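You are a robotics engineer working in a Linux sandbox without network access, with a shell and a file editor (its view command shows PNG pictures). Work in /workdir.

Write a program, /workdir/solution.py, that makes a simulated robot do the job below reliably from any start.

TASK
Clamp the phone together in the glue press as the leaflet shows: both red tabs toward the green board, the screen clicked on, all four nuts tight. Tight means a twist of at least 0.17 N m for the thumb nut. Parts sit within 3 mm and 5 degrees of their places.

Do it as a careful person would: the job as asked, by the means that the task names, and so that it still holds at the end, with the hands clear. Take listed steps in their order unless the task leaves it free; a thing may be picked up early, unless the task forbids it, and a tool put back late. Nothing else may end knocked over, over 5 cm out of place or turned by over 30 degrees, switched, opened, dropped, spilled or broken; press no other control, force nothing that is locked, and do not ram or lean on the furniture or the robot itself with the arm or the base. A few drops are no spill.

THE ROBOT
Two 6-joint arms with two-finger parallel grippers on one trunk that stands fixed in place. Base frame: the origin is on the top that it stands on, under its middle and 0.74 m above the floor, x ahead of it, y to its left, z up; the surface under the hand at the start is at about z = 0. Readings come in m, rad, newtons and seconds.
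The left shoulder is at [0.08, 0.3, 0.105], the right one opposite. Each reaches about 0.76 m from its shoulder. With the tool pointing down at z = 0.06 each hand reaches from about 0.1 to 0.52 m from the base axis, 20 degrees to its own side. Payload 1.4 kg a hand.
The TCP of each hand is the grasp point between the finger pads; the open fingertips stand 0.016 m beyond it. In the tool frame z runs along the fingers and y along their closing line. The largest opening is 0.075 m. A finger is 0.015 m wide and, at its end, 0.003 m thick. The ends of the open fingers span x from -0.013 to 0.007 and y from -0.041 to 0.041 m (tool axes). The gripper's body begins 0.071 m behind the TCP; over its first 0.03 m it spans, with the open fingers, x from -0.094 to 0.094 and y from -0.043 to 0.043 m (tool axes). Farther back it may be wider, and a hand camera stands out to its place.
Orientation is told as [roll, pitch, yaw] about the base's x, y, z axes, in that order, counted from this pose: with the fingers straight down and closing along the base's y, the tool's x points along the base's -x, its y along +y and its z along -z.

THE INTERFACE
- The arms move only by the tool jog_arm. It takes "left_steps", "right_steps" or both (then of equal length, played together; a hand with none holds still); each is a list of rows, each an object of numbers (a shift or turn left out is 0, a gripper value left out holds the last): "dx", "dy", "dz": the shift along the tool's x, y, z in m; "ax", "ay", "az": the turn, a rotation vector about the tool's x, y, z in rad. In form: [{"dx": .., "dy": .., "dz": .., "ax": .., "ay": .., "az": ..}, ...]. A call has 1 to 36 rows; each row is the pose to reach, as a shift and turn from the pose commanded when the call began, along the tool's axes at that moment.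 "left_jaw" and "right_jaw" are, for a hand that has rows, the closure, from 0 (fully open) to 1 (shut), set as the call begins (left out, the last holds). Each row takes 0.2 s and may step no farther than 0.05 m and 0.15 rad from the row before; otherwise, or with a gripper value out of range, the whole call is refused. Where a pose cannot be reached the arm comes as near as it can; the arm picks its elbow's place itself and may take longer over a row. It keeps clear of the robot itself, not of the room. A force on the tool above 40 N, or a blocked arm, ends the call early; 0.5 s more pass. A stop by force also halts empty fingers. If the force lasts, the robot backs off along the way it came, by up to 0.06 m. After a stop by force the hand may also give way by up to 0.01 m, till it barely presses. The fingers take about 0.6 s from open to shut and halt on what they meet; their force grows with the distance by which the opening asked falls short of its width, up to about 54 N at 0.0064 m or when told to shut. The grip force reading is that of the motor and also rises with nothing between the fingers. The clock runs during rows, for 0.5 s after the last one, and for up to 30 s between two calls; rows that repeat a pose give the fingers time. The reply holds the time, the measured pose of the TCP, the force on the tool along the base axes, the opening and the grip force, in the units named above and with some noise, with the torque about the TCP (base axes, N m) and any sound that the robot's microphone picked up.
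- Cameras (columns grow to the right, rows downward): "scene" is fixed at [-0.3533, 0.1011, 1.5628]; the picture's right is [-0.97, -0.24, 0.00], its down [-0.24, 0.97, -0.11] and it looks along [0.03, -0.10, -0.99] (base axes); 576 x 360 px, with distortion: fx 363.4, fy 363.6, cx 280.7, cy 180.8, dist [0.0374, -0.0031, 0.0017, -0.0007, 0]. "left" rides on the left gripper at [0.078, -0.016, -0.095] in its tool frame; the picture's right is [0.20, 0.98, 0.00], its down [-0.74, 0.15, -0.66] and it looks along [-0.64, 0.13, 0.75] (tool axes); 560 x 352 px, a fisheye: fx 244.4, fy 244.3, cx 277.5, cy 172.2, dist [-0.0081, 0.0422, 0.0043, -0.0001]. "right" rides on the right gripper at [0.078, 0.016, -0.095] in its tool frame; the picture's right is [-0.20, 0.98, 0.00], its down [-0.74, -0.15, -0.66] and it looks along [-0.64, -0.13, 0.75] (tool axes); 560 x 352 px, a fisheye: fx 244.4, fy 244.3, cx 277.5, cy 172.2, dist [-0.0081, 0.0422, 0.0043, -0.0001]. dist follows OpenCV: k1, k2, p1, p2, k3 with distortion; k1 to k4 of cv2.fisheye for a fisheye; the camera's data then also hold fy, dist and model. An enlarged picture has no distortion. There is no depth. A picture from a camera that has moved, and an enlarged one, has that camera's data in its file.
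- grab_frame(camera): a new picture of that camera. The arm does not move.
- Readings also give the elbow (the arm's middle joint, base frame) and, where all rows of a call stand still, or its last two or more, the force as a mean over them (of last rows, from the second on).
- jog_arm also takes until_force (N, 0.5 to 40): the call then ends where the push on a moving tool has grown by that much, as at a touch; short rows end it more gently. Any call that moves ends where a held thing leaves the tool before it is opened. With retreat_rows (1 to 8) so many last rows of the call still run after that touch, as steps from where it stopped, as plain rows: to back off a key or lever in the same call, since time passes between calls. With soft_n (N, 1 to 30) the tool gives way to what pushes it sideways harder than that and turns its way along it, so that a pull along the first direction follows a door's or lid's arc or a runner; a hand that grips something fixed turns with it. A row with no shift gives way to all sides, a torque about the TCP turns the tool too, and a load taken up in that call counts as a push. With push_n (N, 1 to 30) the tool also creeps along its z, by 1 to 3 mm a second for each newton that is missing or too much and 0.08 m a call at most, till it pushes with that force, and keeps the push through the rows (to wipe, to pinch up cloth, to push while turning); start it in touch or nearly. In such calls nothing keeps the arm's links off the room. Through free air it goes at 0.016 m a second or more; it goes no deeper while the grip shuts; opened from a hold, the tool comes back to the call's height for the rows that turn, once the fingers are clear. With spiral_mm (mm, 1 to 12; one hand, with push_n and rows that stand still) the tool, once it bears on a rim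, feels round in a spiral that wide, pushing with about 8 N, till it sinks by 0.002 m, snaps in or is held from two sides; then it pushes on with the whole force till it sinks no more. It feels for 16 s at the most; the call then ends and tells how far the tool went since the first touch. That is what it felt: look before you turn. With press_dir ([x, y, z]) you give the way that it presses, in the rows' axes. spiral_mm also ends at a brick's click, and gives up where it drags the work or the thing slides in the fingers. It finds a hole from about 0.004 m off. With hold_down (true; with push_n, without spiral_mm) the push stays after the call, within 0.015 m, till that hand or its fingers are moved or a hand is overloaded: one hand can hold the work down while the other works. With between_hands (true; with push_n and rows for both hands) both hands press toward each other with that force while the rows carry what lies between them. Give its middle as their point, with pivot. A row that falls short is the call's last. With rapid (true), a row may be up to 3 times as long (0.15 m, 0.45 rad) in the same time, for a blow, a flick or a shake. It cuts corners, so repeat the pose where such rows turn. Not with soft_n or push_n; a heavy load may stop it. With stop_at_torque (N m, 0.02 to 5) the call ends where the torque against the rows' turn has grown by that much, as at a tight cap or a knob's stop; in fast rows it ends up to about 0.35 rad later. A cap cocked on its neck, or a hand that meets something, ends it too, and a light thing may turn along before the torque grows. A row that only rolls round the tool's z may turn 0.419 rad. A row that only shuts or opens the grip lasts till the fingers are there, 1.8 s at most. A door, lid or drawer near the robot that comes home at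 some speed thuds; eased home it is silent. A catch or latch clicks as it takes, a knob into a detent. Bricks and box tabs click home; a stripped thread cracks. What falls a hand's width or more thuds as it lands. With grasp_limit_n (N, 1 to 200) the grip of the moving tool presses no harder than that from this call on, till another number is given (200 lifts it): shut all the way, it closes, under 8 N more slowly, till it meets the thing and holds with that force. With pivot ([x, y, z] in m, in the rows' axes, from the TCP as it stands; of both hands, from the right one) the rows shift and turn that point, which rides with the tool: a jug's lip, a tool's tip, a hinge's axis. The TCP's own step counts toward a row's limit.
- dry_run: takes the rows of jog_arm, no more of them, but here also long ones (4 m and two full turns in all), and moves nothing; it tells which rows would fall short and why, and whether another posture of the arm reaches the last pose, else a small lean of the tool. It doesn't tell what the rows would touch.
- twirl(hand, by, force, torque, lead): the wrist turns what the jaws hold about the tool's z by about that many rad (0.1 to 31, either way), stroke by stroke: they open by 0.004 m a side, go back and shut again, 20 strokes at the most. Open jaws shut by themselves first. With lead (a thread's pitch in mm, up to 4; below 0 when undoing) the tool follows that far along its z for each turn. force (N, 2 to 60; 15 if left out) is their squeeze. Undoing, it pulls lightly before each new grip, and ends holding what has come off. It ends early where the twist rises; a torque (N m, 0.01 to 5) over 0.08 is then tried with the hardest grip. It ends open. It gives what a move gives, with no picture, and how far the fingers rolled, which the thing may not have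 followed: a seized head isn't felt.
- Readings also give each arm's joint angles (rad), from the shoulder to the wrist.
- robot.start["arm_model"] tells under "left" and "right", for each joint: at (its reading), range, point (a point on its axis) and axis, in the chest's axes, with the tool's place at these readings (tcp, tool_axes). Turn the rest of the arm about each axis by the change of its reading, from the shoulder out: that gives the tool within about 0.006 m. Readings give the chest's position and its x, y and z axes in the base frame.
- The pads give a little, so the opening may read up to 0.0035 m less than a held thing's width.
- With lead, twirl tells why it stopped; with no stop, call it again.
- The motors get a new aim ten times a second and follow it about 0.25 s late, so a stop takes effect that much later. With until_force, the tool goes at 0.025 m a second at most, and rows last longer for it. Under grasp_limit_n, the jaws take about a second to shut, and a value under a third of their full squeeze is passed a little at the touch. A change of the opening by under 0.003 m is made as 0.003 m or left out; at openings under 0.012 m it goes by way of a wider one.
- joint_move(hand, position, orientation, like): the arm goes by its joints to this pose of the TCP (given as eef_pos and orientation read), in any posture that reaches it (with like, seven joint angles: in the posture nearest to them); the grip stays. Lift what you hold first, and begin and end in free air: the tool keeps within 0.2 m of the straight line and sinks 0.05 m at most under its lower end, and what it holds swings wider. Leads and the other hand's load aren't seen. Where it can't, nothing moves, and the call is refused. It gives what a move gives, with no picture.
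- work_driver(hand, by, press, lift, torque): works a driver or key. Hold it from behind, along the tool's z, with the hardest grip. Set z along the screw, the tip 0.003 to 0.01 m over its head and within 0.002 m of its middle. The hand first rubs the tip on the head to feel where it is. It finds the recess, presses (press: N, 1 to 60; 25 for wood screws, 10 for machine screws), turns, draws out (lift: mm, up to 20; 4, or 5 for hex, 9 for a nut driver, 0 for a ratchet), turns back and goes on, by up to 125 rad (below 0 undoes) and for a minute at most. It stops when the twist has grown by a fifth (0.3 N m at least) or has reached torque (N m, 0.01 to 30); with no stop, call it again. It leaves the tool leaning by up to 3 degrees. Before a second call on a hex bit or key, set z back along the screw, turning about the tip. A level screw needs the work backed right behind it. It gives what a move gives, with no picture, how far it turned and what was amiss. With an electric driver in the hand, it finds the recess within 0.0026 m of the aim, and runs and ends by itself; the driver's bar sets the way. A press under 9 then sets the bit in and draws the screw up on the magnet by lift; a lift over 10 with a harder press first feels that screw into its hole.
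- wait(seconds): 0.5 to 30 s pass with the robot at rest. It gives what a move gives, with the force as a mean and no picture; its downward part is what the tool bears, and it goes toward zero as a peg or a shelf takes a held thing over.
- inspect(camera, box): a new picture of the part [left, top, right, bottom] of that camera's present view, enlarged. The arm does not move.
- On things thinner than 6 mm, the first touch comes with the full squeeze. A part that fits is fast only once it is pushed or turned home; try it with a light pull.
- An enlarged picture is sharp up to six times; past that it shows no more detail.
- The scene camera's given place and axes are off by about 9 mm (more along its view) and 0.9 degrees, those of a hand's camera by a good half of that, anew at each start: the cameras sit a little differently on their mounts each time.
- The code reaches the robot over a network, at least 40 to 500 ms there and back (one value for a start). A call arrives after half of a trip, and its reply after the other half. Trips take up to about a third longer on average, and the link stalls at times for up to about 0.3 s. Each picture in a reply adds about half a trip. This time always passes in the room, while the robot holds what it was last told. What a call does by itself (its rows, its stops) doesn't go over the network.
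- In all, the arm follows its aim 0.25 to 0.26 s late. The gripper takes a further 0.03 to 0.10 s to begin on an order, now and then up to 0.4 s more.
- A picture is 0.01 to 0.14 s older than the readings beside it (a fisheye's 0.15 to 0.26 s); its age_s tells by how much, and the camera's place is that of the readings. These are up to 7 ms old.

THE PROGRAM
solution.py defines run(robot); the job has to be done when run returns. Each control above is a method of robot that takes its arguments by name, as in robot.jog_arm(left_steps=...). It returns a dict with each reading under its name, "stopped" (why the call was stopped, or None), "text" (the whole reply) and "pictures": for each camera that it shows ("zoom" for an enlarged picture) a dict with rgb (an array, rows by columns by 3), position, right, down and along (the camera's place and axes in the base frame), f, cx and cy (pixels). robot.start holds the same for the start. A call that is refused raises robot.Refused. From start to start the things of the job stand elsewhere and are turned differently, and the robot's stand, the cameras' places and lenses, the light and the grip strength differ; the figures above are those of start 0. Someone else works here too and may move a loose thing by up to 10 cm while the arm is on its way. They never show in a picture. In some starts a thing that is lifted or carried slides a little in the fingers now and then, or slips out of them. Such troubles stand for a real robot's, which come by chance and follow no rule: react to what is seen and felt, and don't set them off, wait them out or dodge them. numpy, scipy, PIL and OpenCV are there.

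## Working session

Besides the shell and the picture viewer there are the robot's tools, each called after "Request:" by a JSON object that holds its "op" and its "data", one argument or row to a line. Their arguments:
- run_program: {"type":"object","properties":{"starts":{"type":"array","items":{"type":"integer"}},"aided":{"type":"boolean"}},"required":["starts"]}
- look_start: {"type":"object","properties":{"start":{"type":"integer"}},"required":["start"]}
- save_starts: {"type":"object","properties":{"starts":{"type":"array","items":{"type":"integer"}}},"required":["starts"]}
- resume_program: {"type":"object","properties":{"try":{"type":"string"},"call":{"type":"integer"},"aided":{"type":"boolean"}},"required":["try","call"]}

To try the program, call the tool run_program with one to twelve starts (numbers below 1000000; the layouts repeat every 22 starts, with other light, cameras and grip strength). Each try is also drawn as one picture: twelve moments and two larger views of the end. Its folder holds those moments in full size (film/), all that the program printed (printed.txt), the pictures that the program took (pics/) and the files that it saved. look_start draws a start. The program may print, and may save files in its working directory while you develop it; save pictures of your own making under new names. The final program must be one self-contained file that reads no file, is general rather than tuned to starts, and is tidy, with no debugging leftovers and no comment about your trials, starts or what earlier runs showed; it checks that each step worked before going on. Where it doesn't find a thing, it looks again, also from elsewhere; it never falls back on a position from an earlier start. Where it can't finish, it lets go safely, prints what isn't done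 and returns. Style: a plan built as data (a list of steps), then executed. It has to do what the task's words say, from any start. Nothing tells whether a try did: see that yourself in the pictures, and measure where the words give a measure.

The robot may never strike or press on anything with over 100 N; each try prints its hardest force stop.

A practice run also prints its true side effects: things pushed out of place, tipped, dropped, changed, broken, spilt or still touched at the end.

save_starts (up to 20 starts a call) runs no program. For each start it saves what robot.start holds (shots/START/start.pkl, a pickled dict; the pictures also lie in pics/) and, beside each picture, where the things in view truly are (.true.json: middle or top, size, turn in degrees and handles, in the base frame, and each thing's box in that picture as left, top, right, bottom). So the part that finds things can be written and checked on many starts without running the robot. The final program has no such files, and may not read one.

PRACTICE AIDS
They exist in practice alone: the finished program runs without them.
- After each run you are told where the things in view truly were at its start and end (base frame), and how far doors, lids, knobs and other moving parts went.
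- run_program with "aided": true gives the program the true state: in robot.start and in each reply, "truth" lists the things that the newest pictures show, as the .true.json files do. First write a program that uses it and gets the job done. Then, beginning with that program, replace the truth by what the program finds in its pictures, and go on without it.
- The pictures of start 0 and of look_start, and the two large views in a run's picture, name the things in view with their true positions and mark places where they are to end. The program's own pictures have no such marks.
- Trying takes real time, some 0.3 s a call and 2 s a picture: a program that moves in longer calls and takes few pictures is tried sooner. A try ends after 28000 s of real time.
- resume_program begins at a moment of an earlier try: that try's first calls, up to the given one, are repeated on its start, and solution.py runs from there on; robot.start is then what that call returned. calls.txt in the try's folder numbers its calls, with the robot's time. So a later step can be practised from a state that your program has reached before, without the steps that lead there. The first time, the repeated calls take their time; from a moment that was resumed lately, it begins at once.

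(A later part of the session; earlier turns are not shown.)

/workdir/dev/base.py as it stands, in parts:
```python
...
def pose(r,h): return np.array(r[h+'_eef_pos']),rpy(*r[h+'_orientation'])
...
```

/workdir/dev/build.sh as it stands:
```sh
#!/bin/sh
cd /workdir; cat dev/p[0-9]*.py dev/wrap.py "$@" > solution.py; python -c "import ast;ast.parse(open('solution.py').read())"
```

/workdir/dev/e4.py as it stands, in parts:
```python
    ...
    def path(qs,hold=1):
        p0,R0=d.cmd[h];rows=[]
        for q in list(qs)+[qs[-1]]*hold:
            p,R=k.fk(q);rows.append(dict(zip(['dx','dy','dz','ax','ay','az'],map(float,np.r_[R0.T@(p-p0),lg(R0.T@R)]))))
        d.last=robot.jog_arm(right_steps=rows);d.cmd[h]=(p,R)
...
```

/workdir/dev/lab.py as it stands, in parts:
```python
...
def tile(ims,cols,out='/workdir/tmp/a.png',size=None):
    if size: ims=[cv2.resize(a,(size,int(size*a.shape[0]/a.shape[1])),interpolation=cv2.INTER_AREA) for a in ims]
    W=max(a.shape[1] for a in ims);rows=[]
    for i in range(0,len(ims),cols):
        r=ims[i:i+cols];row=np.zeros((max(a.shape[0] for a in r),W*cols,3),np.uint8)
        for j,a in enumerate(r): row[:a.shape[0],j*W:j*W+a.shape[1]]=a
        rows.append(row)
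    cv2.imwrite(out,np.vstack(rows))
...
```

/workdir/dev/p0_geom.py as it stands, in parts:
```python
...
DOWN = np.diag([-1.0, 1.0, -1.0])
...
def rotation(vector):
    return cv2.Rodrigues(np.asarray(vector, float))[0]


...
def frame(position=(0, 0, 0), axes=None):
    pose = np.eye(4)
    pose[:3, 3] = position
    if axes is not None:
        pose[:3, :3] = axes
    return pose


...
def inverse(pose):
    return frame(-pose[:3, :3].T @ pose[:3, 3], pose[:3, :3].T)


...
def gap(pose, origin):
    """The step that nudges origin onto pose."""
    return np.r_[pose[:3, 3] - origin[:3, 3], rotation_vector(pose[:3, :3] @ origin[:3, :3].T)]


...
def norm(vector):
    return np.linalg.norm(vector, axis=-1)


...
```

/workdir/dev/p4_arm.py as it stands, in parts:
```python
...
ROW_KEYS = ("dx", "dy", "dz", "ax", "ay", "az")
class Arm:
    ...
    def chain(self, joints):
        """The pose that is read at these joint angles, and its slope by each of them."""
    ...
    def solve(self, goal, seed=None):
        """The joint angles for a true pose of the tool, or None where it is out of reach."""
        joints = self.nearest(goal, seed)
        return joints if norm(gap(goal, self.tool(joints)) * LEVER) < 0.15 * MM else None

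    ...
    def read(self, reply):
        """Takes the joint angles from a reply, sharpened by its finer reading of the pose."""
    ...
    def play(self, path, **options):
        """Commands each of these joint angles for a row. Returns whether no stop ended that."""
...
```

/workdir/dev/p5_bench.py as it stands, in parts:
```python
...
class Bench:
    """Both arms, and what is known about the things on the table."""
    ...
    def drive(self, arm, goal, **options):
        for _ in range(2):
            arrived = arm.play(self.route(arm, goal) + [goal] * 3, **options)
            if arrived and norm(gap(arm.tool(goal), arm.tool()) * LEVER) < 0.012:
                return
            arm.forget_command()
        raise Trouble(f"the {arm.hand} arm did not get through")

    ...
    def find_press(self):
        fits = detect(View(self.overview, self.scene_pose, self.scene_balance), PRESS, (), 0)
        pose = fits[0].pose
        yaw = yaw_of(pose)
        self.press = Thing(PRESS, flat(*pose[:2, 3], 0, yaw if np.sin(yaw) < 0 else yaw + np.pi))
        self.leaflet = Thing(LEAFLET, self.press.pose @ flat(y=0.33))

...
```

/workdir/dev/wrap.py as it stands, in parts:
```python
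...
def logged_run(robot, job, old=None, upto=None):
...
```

```bash
cd /workdir; ls runs/008_start7/film; python - <<'E'
import sys;sys.path.insert(0,'dev')
from lab import *
exec(open('dev/wrap.py').read())
for r in('008_start7','008_start19'):
    L=pickle.load(open(f'runs/{r}/log.pkl','rb'))
    for e in L[-3:]:
        if 't' in e[2]: h=[k for k in e[1] if 'steps' in k][0][:-6];print(h,e[2][h+'_joint angles'],e[2][h+'_eef_pos'],e[2][h+'_orientation'],e[2][h+'_elbow'])
f=sorted(glob.glob('runs/008_start7/film/*'));tile([cv2.imread(f[0]),cv2.imread(f[-1]),cv2.imread('shots/7/pics/000_scene.png')],2,size=800)
E
```

```text
00_0s.png
01_0s.png
02_0s.png
03_7s.png
04_7s.png
05_7s.png
06_7s.png
07_7s.png
08_7s.png
09_9s.png
10_9s.png
11_9s.png
left [-1.302, -0.148, 0.0, 1.85, 1.356, 1.576, 0.007] [0.1147, 0.5007, 0.1501] [0.003, -0.082, 1.309] [0.0549, 0.282, 0.366]
right [-0.433, -0.012, 0.0, 1.78, 1.356, 1.571, 0.005] [0.268, -0.3957, 0.1388] [0.0, -0.017, -0.438] [0.0751, -0.307, 0.3689]
right [-0.527, -0.042, 0.0, 1.798, 1.358, 1.573, 0.01] [0.2532, -0.4123, 0.1411] [-0.002, -0.028, -0.538] [0.0678, -0.3048, 0.369]
left [-0.726, -0.644, 0.0, 2.389, 1.457, 0.925, 0.183] [0.1739, 0.2585, 0.1336] [-0.628, 0.171, 0.875] [-0.044, 0.2079, 0.316]
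left [-0.724, -0.644, 0.0, 2.389, 1.457, 0.927, 0.183] [0.1737, 0.2585, 0.1335] [-0.628, 0.171, 0.873] [-0.044, 0.2079, 0.316]
```

View /workdir/tmp/a.png

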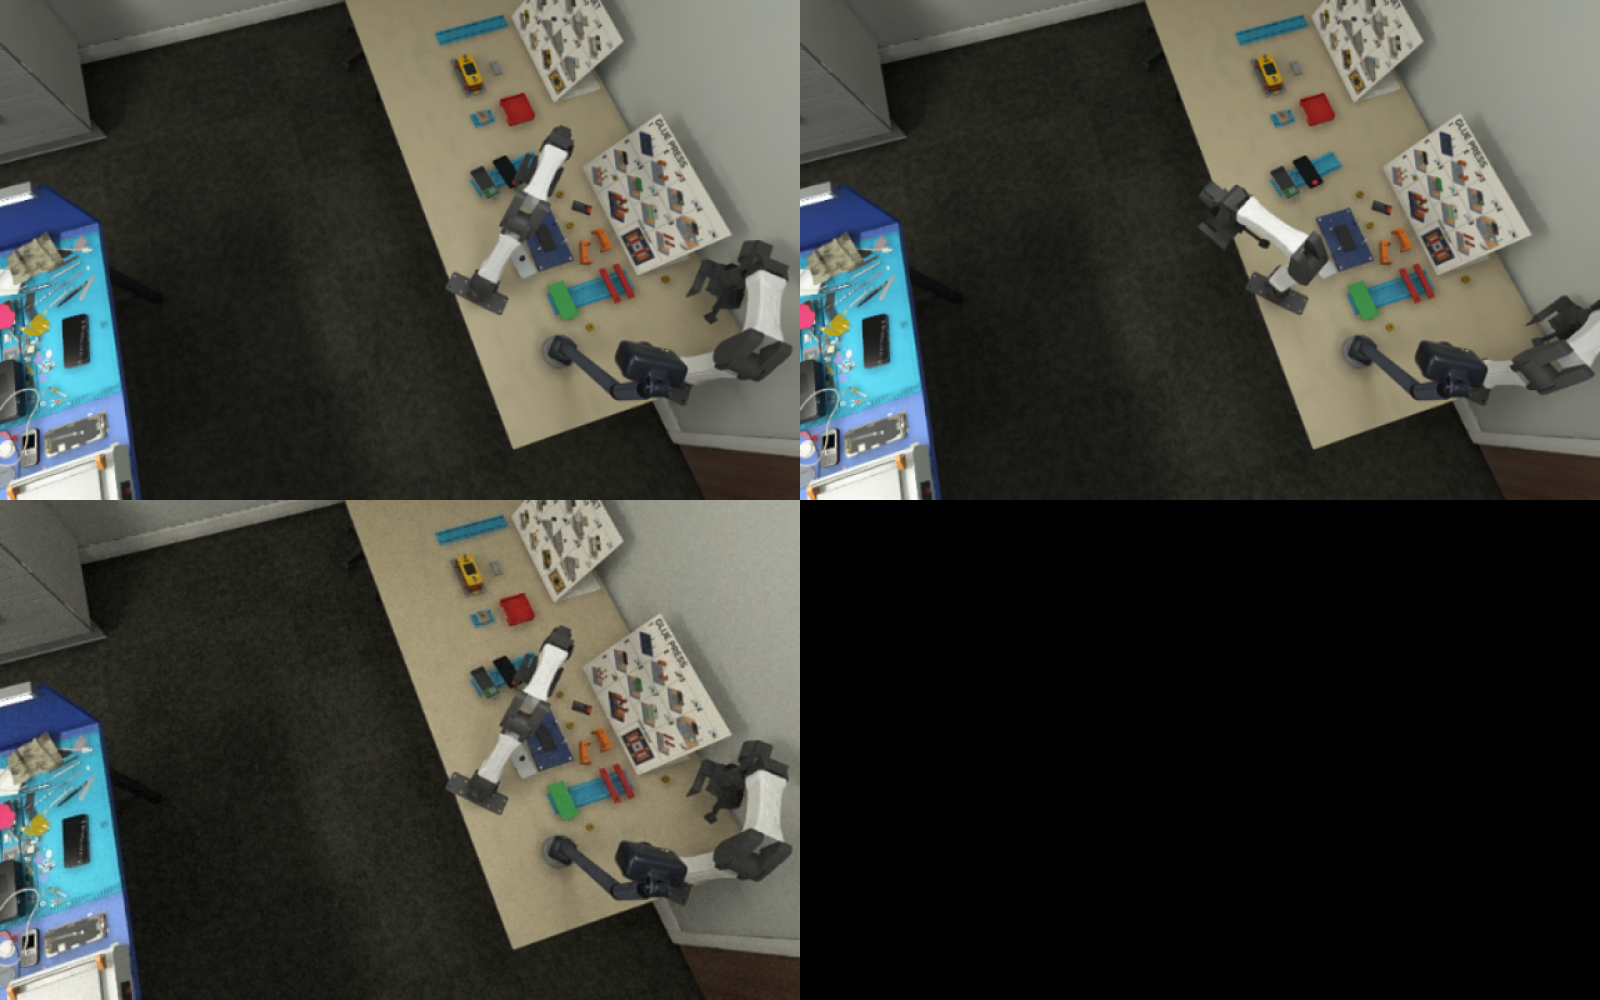

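```bash
cd /workdir; cat > dev/e6.py <<'E'
def job(robot):
    b = Bench(robot); b.find_press(); arm = b.arms[1]; rng = np.random.default_rng(0); out = []
    for n in range(40):
        qs = []
        while len(qs) < 3:
            az = rng.uniform(-.3, 1.9); r = rng.uniform(.07, .34); p = np.r_[arm.points[0, :2] + r * np.array([np.cos(az), np.sin(az)]), rng.uniform(.018, .12)]
            q = arm.solve(frame(p, rotation((0, 0, az)) @ rotation((rng.normal(0, .15), rng.normal(0, .25), 0)) @ rotation((0, 0, rng.uniform(-2, 2))) @ DOWN))
            if q is not None and (r < .18 or norm(p[:2]) < .17): qs.append(q)
        steps = [dict(zip(ROW_KEYS, map(float, gap(inverse(arm.command) @ arm.chain(q)[0], np.eye(4))))) for q in qs[:1]]
        r = robot.real.dry_run(right_steps=steps); out.append((qs[0], r['text']))
        for q in qs[1:]:
            r = robot.real.dry_run(right_steps=[dict(zip(ROW_KEYS, map(float, gap(inverse(arm.command) @ arm.chain(q)[0], np.eye(4)))))]); out.append((q, r['text']))
    print({k: v for k, v in r.items()}); _pk.dump(out, open('dry.pkl', 'wb'))
    goal = arm.solve(frame(b.press.pose[:3, 3] + [0, 0, 0.1], rotation((0, 0, .5)) @ DOWN)); b.drive(arm, goal)
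    d = np.array([1, 1, -1, 1, 1, 1]) * np.array([.6, .6, .6, 1, 1, 1]); x = 0; R = []
    for sg, n in ((1, 9), (-1, 14), (1, 8)):
        for k in range(n):
            arm.play([goal + d * (x + sg * .001 * (j + 1)) for j in range(5)]); x += sg * .005; R.append(((arm.joints - goal - d * x) * 1e3).round(1))
    print(np.array(R))
def run(robot): logged_run(robot, job)
E
dev/build.sh dev/e6.py
```

```text
(no output)
```

Request:
{"op": "run_program", "data": {
  "starts": [12]
}}

```text
start 12: the program ran to its end; ended at 57 s after 152 calls; force stops 0; side effects: none; picture: runs/009_start12/film.png
truly, at the start (base frame, m): end stop middle [0.369, -0.038, 0.013], turned -107.0 degrees; end stop middle [0.45, -0.149, 0.013], turned 162.0 degrees; open phone body middle [0.213, 0.108, 0.015], turned -86.0 degrees; slim battery middle [0.254, 0.229, 0.002], turned -170.0 degrees; press pad middle [0.219, -0.288, 0.016], turned -97.0 degrees; pressure plate middle [0.309, -0.278, 0.025], turned -82.0 degrees; clamp bar middle [0.382, -0.309, 0.017], turned -7.0 degrees; clamp bar middle [0.432, -0.315, 0.017], turned -7.0 degrees; replacement screen middle [0.309, 0.114, 0.013], turned -86.0 degrees; thumb nut middle [0.39, -0.156, 0.007], turned -79.0 degrees; parts rest middle [0.321, -0.301, 0.006], turned -97.0 degrees; scrap tray middle [0.37, 0.41, 0.012], turned -90.0 degrees; cracked lcd middle [0.24, 0.42, 0.015], turned -90.0 degrees; parts rest middle [0.24, 0.42, 0.006], turned -90.0 degrees; parts rest middle [0.306, 0.114, 0.006], turned -86.0 degrees; leaflet middle [0.599, -0.122, 0.133], turned -88.0 degrees
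truly, at the end (base frame, m): end stop middle [0.369, -0.038, 0.013], turned -107.0 degrees; end stop middle [0.45, -0.149, 0.013], turned 162.0 degrees; open phone body middle [0.213, 0.108, 0.015], turned -86.0 degrees; slim battery middle [0.254, 0.229, 0.002], turned -170.0 degrees; press pad middle [0.219, -0.288, 0.016], turned -97.0 degrees; pressure plate middle [0.309, -0.278, 0.025], turned -82.0 degrees; clamp bar middle [0.382, -0.309, 0.017], turned -7.0 degrees; clamp bar middle [0.432, -0.315, 0.017], turned -7.0 degrees; replacement screen middle [0.309, 0.114, 0.013], turned -86.0 degrees; thumb nut middle [0.186, -0.067, 0.007], turned -102.0 degrees; thumb nut middle [0.39, -0.156, 0.007], turned -79.0 degrees; scrap tray middle [0.37, 0.41, 0.012], turned -90.0 degrees; parts rest middle [0.306, 0.114, 0.006], turned -86.0 degrees; cracked lcd middle [0.24, 0.42, 0.015], turned -90.0 degrees; parts rest middle [0.321, -0.301, 0.006], turned -97.0 degrees; parts rest middle [0.24, 0.42, 0.006], turned -90.0 degrees
{'stopped': None, 'text': 'every row is in reach', 'every row is in reach': '', 'pictures': {}}
[[  1.4   2.1   2.8  -2.   -8.5  -8.2]
 [ -0.3  -0.4   5.3  -5.4 -10.  -10. ]
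 [ -0.4   1.5  -2.2  -0.3  -8.4  -7.6]
 [ -0.3   2.7  -5.8  -0.4  -8.3  -7.7]
 [ -1.5  -1.5   0.9  -4.3 -11.5 -10.7]
 [ -0.7  -0.1  -3.9  -2.  -11.1  -8.4]
 [ -2.1  -3.   -0.4  -7.  -10.3  -9.3]
 [  0.2  -5.4   4.  -11.5  -8.9  -5.5]
 [ -3.1  -3.2  -0.4  -3.4 -11.5  -7.9]
 [ -0.    0.2  -4.1   1.6  -6.5  -2.9]
 [ -0.3   2.5  -2.6   5.2  -3.9   1.7]
 [  1.    1.5   3.4   2.6   1.4   7.1]
 [  1.7   5.4  -6.6   5.2   4.9   8. ]
 [  0.1   6.9  -6.    8.1   6.1   5.1]
 [  2.9   9.7  -9.2  12.7   9.    8. ]
 [  4.    3.8  -0.7   7.2  12.3   8.7]
 [  5.3   6.8  -3.9  12.2  10.7   9.2]
 [  2.1   6.4  -3.8   9.1   8.5   8.8]
 [  3.6   2.8   2.2   2.3  12.2   9.3]
 [  2.    5.1  -0.9   6.   10.2   7.1]
 [  0.5   8.5  -4.2   9.4   9.4   5.3]
 [  2.8   4.8  -0.1   5.1  11.4   7.6]
 [  1.3   7.8  -3.1  10.3   9.7   5.8]
 [ -0.9   4.5  -0.1   5.5   4.3   1.2]
 [ -0.6   1.9  -2.5   2.1   0.9  -3.1]
 [  0.5  -1.4   1.7  -4.2  -2.   -3.7]
 [ -2.5  -4.2   5.   -7.5  -7.   -8.7]
 [  2.   -5.9   4.5  -7.3  -5.3  -1.8]
 [  0.1  -0.8   0.4  -5.   -8.6  -6.5]
 [  0.7  -3.6   1.6  -3.2  -6.5  -3.3]
 [ -2.3  -6.2   3.7  -7.5 -11.5  -8.4]]
[#32 t=58 r=73] end
```

```bash
cd /workdir && ls -la . dev runs && wc -l dev/p*.py && cat dev/p0_geom.py dev/p1_model.py
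```

```text
.:
total 88
drwxr-xr-x  8 agent agent  4096 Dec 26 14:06 .
drwxr-xr-x 22 root  root   4096 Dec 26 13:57 ..
drwxr-xr-x  2 agent agent  4096 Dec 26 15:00 dev
drwxr-xr-x  2 agent agent  4096 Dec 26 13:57 pics
drwxr-xr-x 13 agent agent  4096 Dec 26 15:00 runs
drwxr-xr-x 22 agent agent  4096 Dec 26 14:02 shots
-rw-r--r--  1 agent agent 53890 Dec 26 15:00 solution.py
drwxr-xr-x  3 agent agent  4096 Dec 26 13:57 start0
drwxr-xr-x  2 agent agent  4096 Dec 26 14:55 tmp

dev:
total 108
drwxr-xr-x 2 agent agent  4096 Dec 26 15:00 .
drwxr-xr-x 8 agent agent  4096 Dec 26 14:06 ..
-rw-r--r-- 1 agent agent  3806 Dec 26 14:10 base.py
-rwxr-xr-x 1 agent agent   135 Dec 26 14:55 build.sh
-rw-r--r-- 1 agent agent   990 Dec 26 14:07 e1.py
-rw-r--r-- 1 agent agent  1410 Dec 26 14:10 e2.py
-rw-r--r-- 1 agent agent  2158 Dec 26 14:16 e3.py
-rw-r--r-- 1 agent agent  1334 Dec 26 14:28 e4.py
-rw-r--r-- 1 agent agent  1841 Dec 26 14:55 e5.py
-rw-r--r-- 1 agent agent  1535 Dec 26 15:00 e6.py
-rw-r--r-- 1 agent agent  3966 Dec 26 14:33 lab.py
-rw-r--r-- 1 agent agent  2460 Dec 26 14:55 p0_geom.py
-rw-r--r-- 1 agent agent  6437 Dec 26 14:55 p1_model.py
-rw-r--r-- 1 agent agent  5667 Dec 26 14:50 p2_parts.py
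-rw-r--r-- 1 agent agent 15722 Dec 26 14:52 p3_vision.py
-rw-r--r-- 1 agent agent  9968 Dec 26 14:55 p4_arm.py
-rw-r--r-- 1 agent agent  9448 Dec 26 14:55 p5_bench.py
-rw-r--r-- 1 agent agent  2653 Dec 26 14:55 wrap.py

runs:
total 52
drwxr-xr-x 13 agent agent 4096 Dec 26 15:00 .
drwxr-xr-x  8 agent agent 4096 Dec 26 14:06 ..
drwxr-xr-x  3 agent agent 4096 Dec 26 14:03 002_start1
drwxr-xr-x  4 agent agent 4096 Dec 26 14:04 003_start0
drwxr-xr-x  4 agent agent 4096 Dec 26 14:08 004_start0
drwxr-xr-x  4 agent agent 4096 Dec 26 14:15 005_start0
drwxr-xr-x  5 agent agent 4096 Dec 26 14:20 006_start0
drwxr-xr-x  4 agent agent 4096 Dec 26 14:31 007_start22
drwxr-xr-x  4 agent agent 4096 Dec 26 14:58 008_start12
drwxr-xr-x  4 agent agent 4096 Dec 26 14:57 008_start19
drwxr-xr-x  4 agent agent 4096 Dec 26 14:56 008_start7
drwxr-xr-x  4 agent agent 4096 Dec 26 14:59 008_start9
drwxr-xr-x  4 agent agent 4096 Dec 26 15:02 009_start12
   97 dev/p0_geom.py
  129 dev/p1_model.py
  121 dev/p2_parts.py
  302 dev/p3_vision.py
  187 dev/p4_arm.py
  187 dev/p5_bench.py
 1023 total
"""Assemble the phone in the glue press, step by step as the leaflet shows.

Every part has a small solid model whose edges are fitted to the pictures. The press is the
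reference: each picture of it also refines a model of the errors in that arm's readings.
Poses are 4 x 4 matrices in the robot's base frame; lengths are in m unless they are marked mm.
"""
import functools
import itertools

import cv2
import numpy as np
from scipy.spatial import ConvexHull
from scipy.spatial.transform import Rotation

MM = 0.001
HANDS = ("left", "right")
DOWN = np.diag([-1.0, 1.0, -1.0])


class Trouble(Exception):
    """Something did not work as planned."""


# ---------------------------------------------------------------- poses

def rotation(vector):
    return cv2.Rodrigues(np.asarray(vector, float))[0]


def rotation_vector(matrix):
    return cv2.Rodrigues(np.ascontiguousarray(matrix[:3, :3]))[0].ravel()


def nearest_rotation(matrix):
    left, _, right = np.linalg.svd(matrix)
    return left @ right


def frame(position=(0, 0, 0), axes=None):
    pose = np.eye(4)
    pose[:3, 3] = position
    if axes is not None:
        pose[:3, :3] = axes
    return pose


def flat(x=0.0, y=0.0, z=0.0, yaw=0.0):
    return frame((x, y, z), rotation((0, 0, yaw)))


def inverse(pose):
    return frame(-pose[:3, :3].T @ pose[:3, 3], pose[:3, :3].T)


def carry(pose, points):
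    return np.asarray(points) @ pose[:3, :3].T + pose[:3, 3]


def nudged(pose, step):
    """The pose shifted, and turned about its own origin, along the outer axes."""
    return frame(pose[:3, 3] + step[:3], rotation(step[3:]) @ pose[:3, :3])


def gap(pose, origin):
    """The step that nudges origin onto pose."""
    return np.r_[pose[:3, 3] - origin[:3, 3], rotation_vector(pose[:3, :3] @ origin[:3, :3].T)]


def moving_with(point, pose):
    """The matrix that turns a nudge of the pose into the nudge of a point that rides on it."""
    return np.block([[np.eye(3), np.cross(point - pose[:3, 3], np.eye(3))], [np.zeros((3, 3)), np.eye(3)]])


def raised(pose, height):
    return flat(z=height) @ pose


def yaw_of(pose):
    return np.arctan2(pose[1, 0], pose[0, 0])


def wrapped(angle, turn=2 * np.pi):
    return (angle + turn / 2) % turn - turn / 2


def tilt_of(pose):
    return np.arccos(np.clip(abs(pose[2, 2]), 0, 1))


def norm(vector):
    return np.linalg.norm(vector, axis=-1)


def unit(vector):
    return vector / np.maximum(norm(vector), 1e-12)[..., None]


# ---------------------------------------------------------------- solid models

class Solid:
    """A convex piece, given by its corners in mm.

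    edges tells which of its edges pictures show well: "outline", "upper" (the outline without
    its foot), "top" (the rim of its upper face) or "none". A solid that is not opaque is only a
    mark on another one.
    """

    def __init__(self, corners, colour, edges="outline", opaque=True):
        self.corners = np.array(corners, float) * MM
        self.colour, self.edges, self.opaque = colour, edges, opaque
        self.hull = ConvexHull(self.corners)
        self.planes = np.unique(self.hull.equations.round(7), axis=0)

    def edge_list(self):
        """Each edge as its two ends and the normals of the two faces that meet there."""
        normals = self.hull.equations[:, :3]
        for face, corners in enumerate(self.hull.simplices):
            for k, other in enumerate(self.hull.neighbors[face]):
                first, second = normals[face], normals[other]
                if self.edges == "top":
                    wanted = first[2] > 0.9999 >= second[2]
                else:
                    wanted = self.edges != "none" and face < other and first @ second < 0.99999
                    wanted &= self.edges == "outline" or min(first[2], second[2]) > -0.9
                if wanted:
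                    yield *self.corners[np.delete(corners, k)], first, second


class Model:
    """Solids joined to one rigid thing, with points sampled along their edges."""

    def __init__(self, solids, spacing=2.0):
        self.solids = solids
        opaque = [s for s in solids if s.opaque]
        self.planes = np.vstack([s.planes for s in opaque])
        self.first_plane = np.cumsum([0] + [len(s.planes) for s in opaque[:-1]])
        self.solid_colours = np.array([s.colour for s in opaque])
        self.corners = np.vstack([s.corners for s in opaque])
        self.low, self.high = self.corners.min(0), self.corners.max(0)
        self.middle = (self.low + self.high) / 2
        self.radius = norm(self.corners - self.middle).max()
        rows, colours = [], []
        for index, solid in enumerate(solids):
            for a, b, first, second in solid.edge_list():
                length = norm(b - a)
                count = max(1, int(length / MM / spacing)) if length > 0.25 * spacing * MM else 0
                inward = [np.cross(n, b - a) / length for n in (first, second)]
                inward = [d * -np.sign(d @ n) for d, n in zip(inward, (second, first))]
                for share in (np.arange(count) + 0.5) / max(count, 1):
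                    rows.append(np.r_[a + share * (b - a), (b - a) / length, first, second,
                                      inward[0], inward[1], solid.edges == "top", index])
                    colours.append(solid.colour)
        rows = np.array(rows).reshape(-1, 20)
        self.points, self.tangents = rows[:, 0:3], rows[:, 3:6]
        self.normals, self.inward = (rows[:, 6:9], rows[:, 9:12]), (rows[:, 12:15], rows[:, 15:18])
        self.rim, self.owner, self.colours = rows[:, 18] > 0, rows[:, 19].astype(int), np.array(colours)
        shell = np.vstack([self.corners, self.points])
        self.shell = shell[np.unique(np.round(shell / (3 * MM)), axis=0, return_index=True)[1]]

    def cast(self, eye, rays):
        """For rays from eye (own frame): the way to the first hit in ray lengths, and its colour."""
        slope = (rays @ self.planes[:, :3].T).astype(np.float32)
        slope[slope == 0] = 1e-12
        way = -(self.planes[:, :3] @ eye + self.planes[:, 3]).astype(np.float32) / slope
        enter = np.maximum.reduceat(np.where(slope < 0, way, -np.inf), self.first_plane, axis=1)
        leave = np.minimum.reduceat(np.where(slope > 0, way, np.inf), self.first_plane, axis=1)
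        enter[(enter > leave) | (enter <= 0)] = np.inf
        return enter.min(1), self.solid_colours[enter.argmin(1)]

    def distance(self, points):
        """At least how far each point (own frame) is from the solids; below zero inside."""
        outside = points @ self.planes[:, :3].T + self.planes[:, 3]
        return np.maximum.reduceat(outside, self.first_plane, axis=1).min(1)


def clearance(first, first_pose, second, second_pose):
    """About how far two models are apart, up to 0.08 m; below zero where they overlap."""
    least = 0.08
    between = inverse(second_pose) @ first_pose
    for model, other, pose in ((first, second, between), (second, first, inverse(between))):
        points = carry(pose, model.shell)
        points = points[np.all((points > other.low - least) & (points < other.high + least), axis=1)]
        least = other.distance(points).min(initial=least)
    return least


def rectangle(length, width, x=0.0, y=0.0, round_by=0.0):
    centres = [(x + sx * (length / 2 - round_by), y + sy * (width / 2 - round_by))
               for sx, sy in ((1, 1), (-1, 1), (-1, -1), (1, -1))]
    if not round_by:
        return np.array(centres)
    return np.array([np.add(c, round_by * np.array([np.cos(a), np.sin(a)]))
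                     for k, c in enumerate(centres) for a in (k + np.linspace(0, 1, 6)) * np.pi / 2])


def octagon(length, width, cut):
    return np.vstack([rectangle(length, width - 2 * cut), rectangle(length - 2 * cut, width)])


def circle(diameter, x=0.0, y=0.0, sides=16):
    angles = np.arange(sides) * 2 * np.pi / sides
    radius = diameter / (1 + np.cos(np.pi / sides))
    return np.c_[x + radius * np.cos(angles), y + radius * np.sin(angles)]


def layers(*outlines):
    """Corners from (outline, height) pairs."""
    return np.vstack([np.c_[outline, np.full(len(outline), z)] for outline, z in outlines])


def prism(outline, bottom, top, colour, edges="outline"):
    return Solid(layers((outline, bottom), (outline, top)), colour, edges)


def slab(length, width, bottom, top, round_by, colour, edges="outline"):
    """A box whose upper and upright edges are rounded."""
    turns = np.array([0, 0.4, 0.7, 1]) * np.pi / 2
    insets, drops = round_by * (1 - np.cos(turns)), round_by * (1 - np.sin(turns))
    rings = [(octagon(length - 2 * i, width - 2 * i, 0.6 * round_by), top - d) for i, d in zip(insets, drops)]
    return Solid(layers((rings[0][0], bottom), *rings), colour, edges)


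def mark(outline, height, colour):
    return Solid(layers((outline, height), (outline, height + 0.02)), colour, "top", opaque=False)
```

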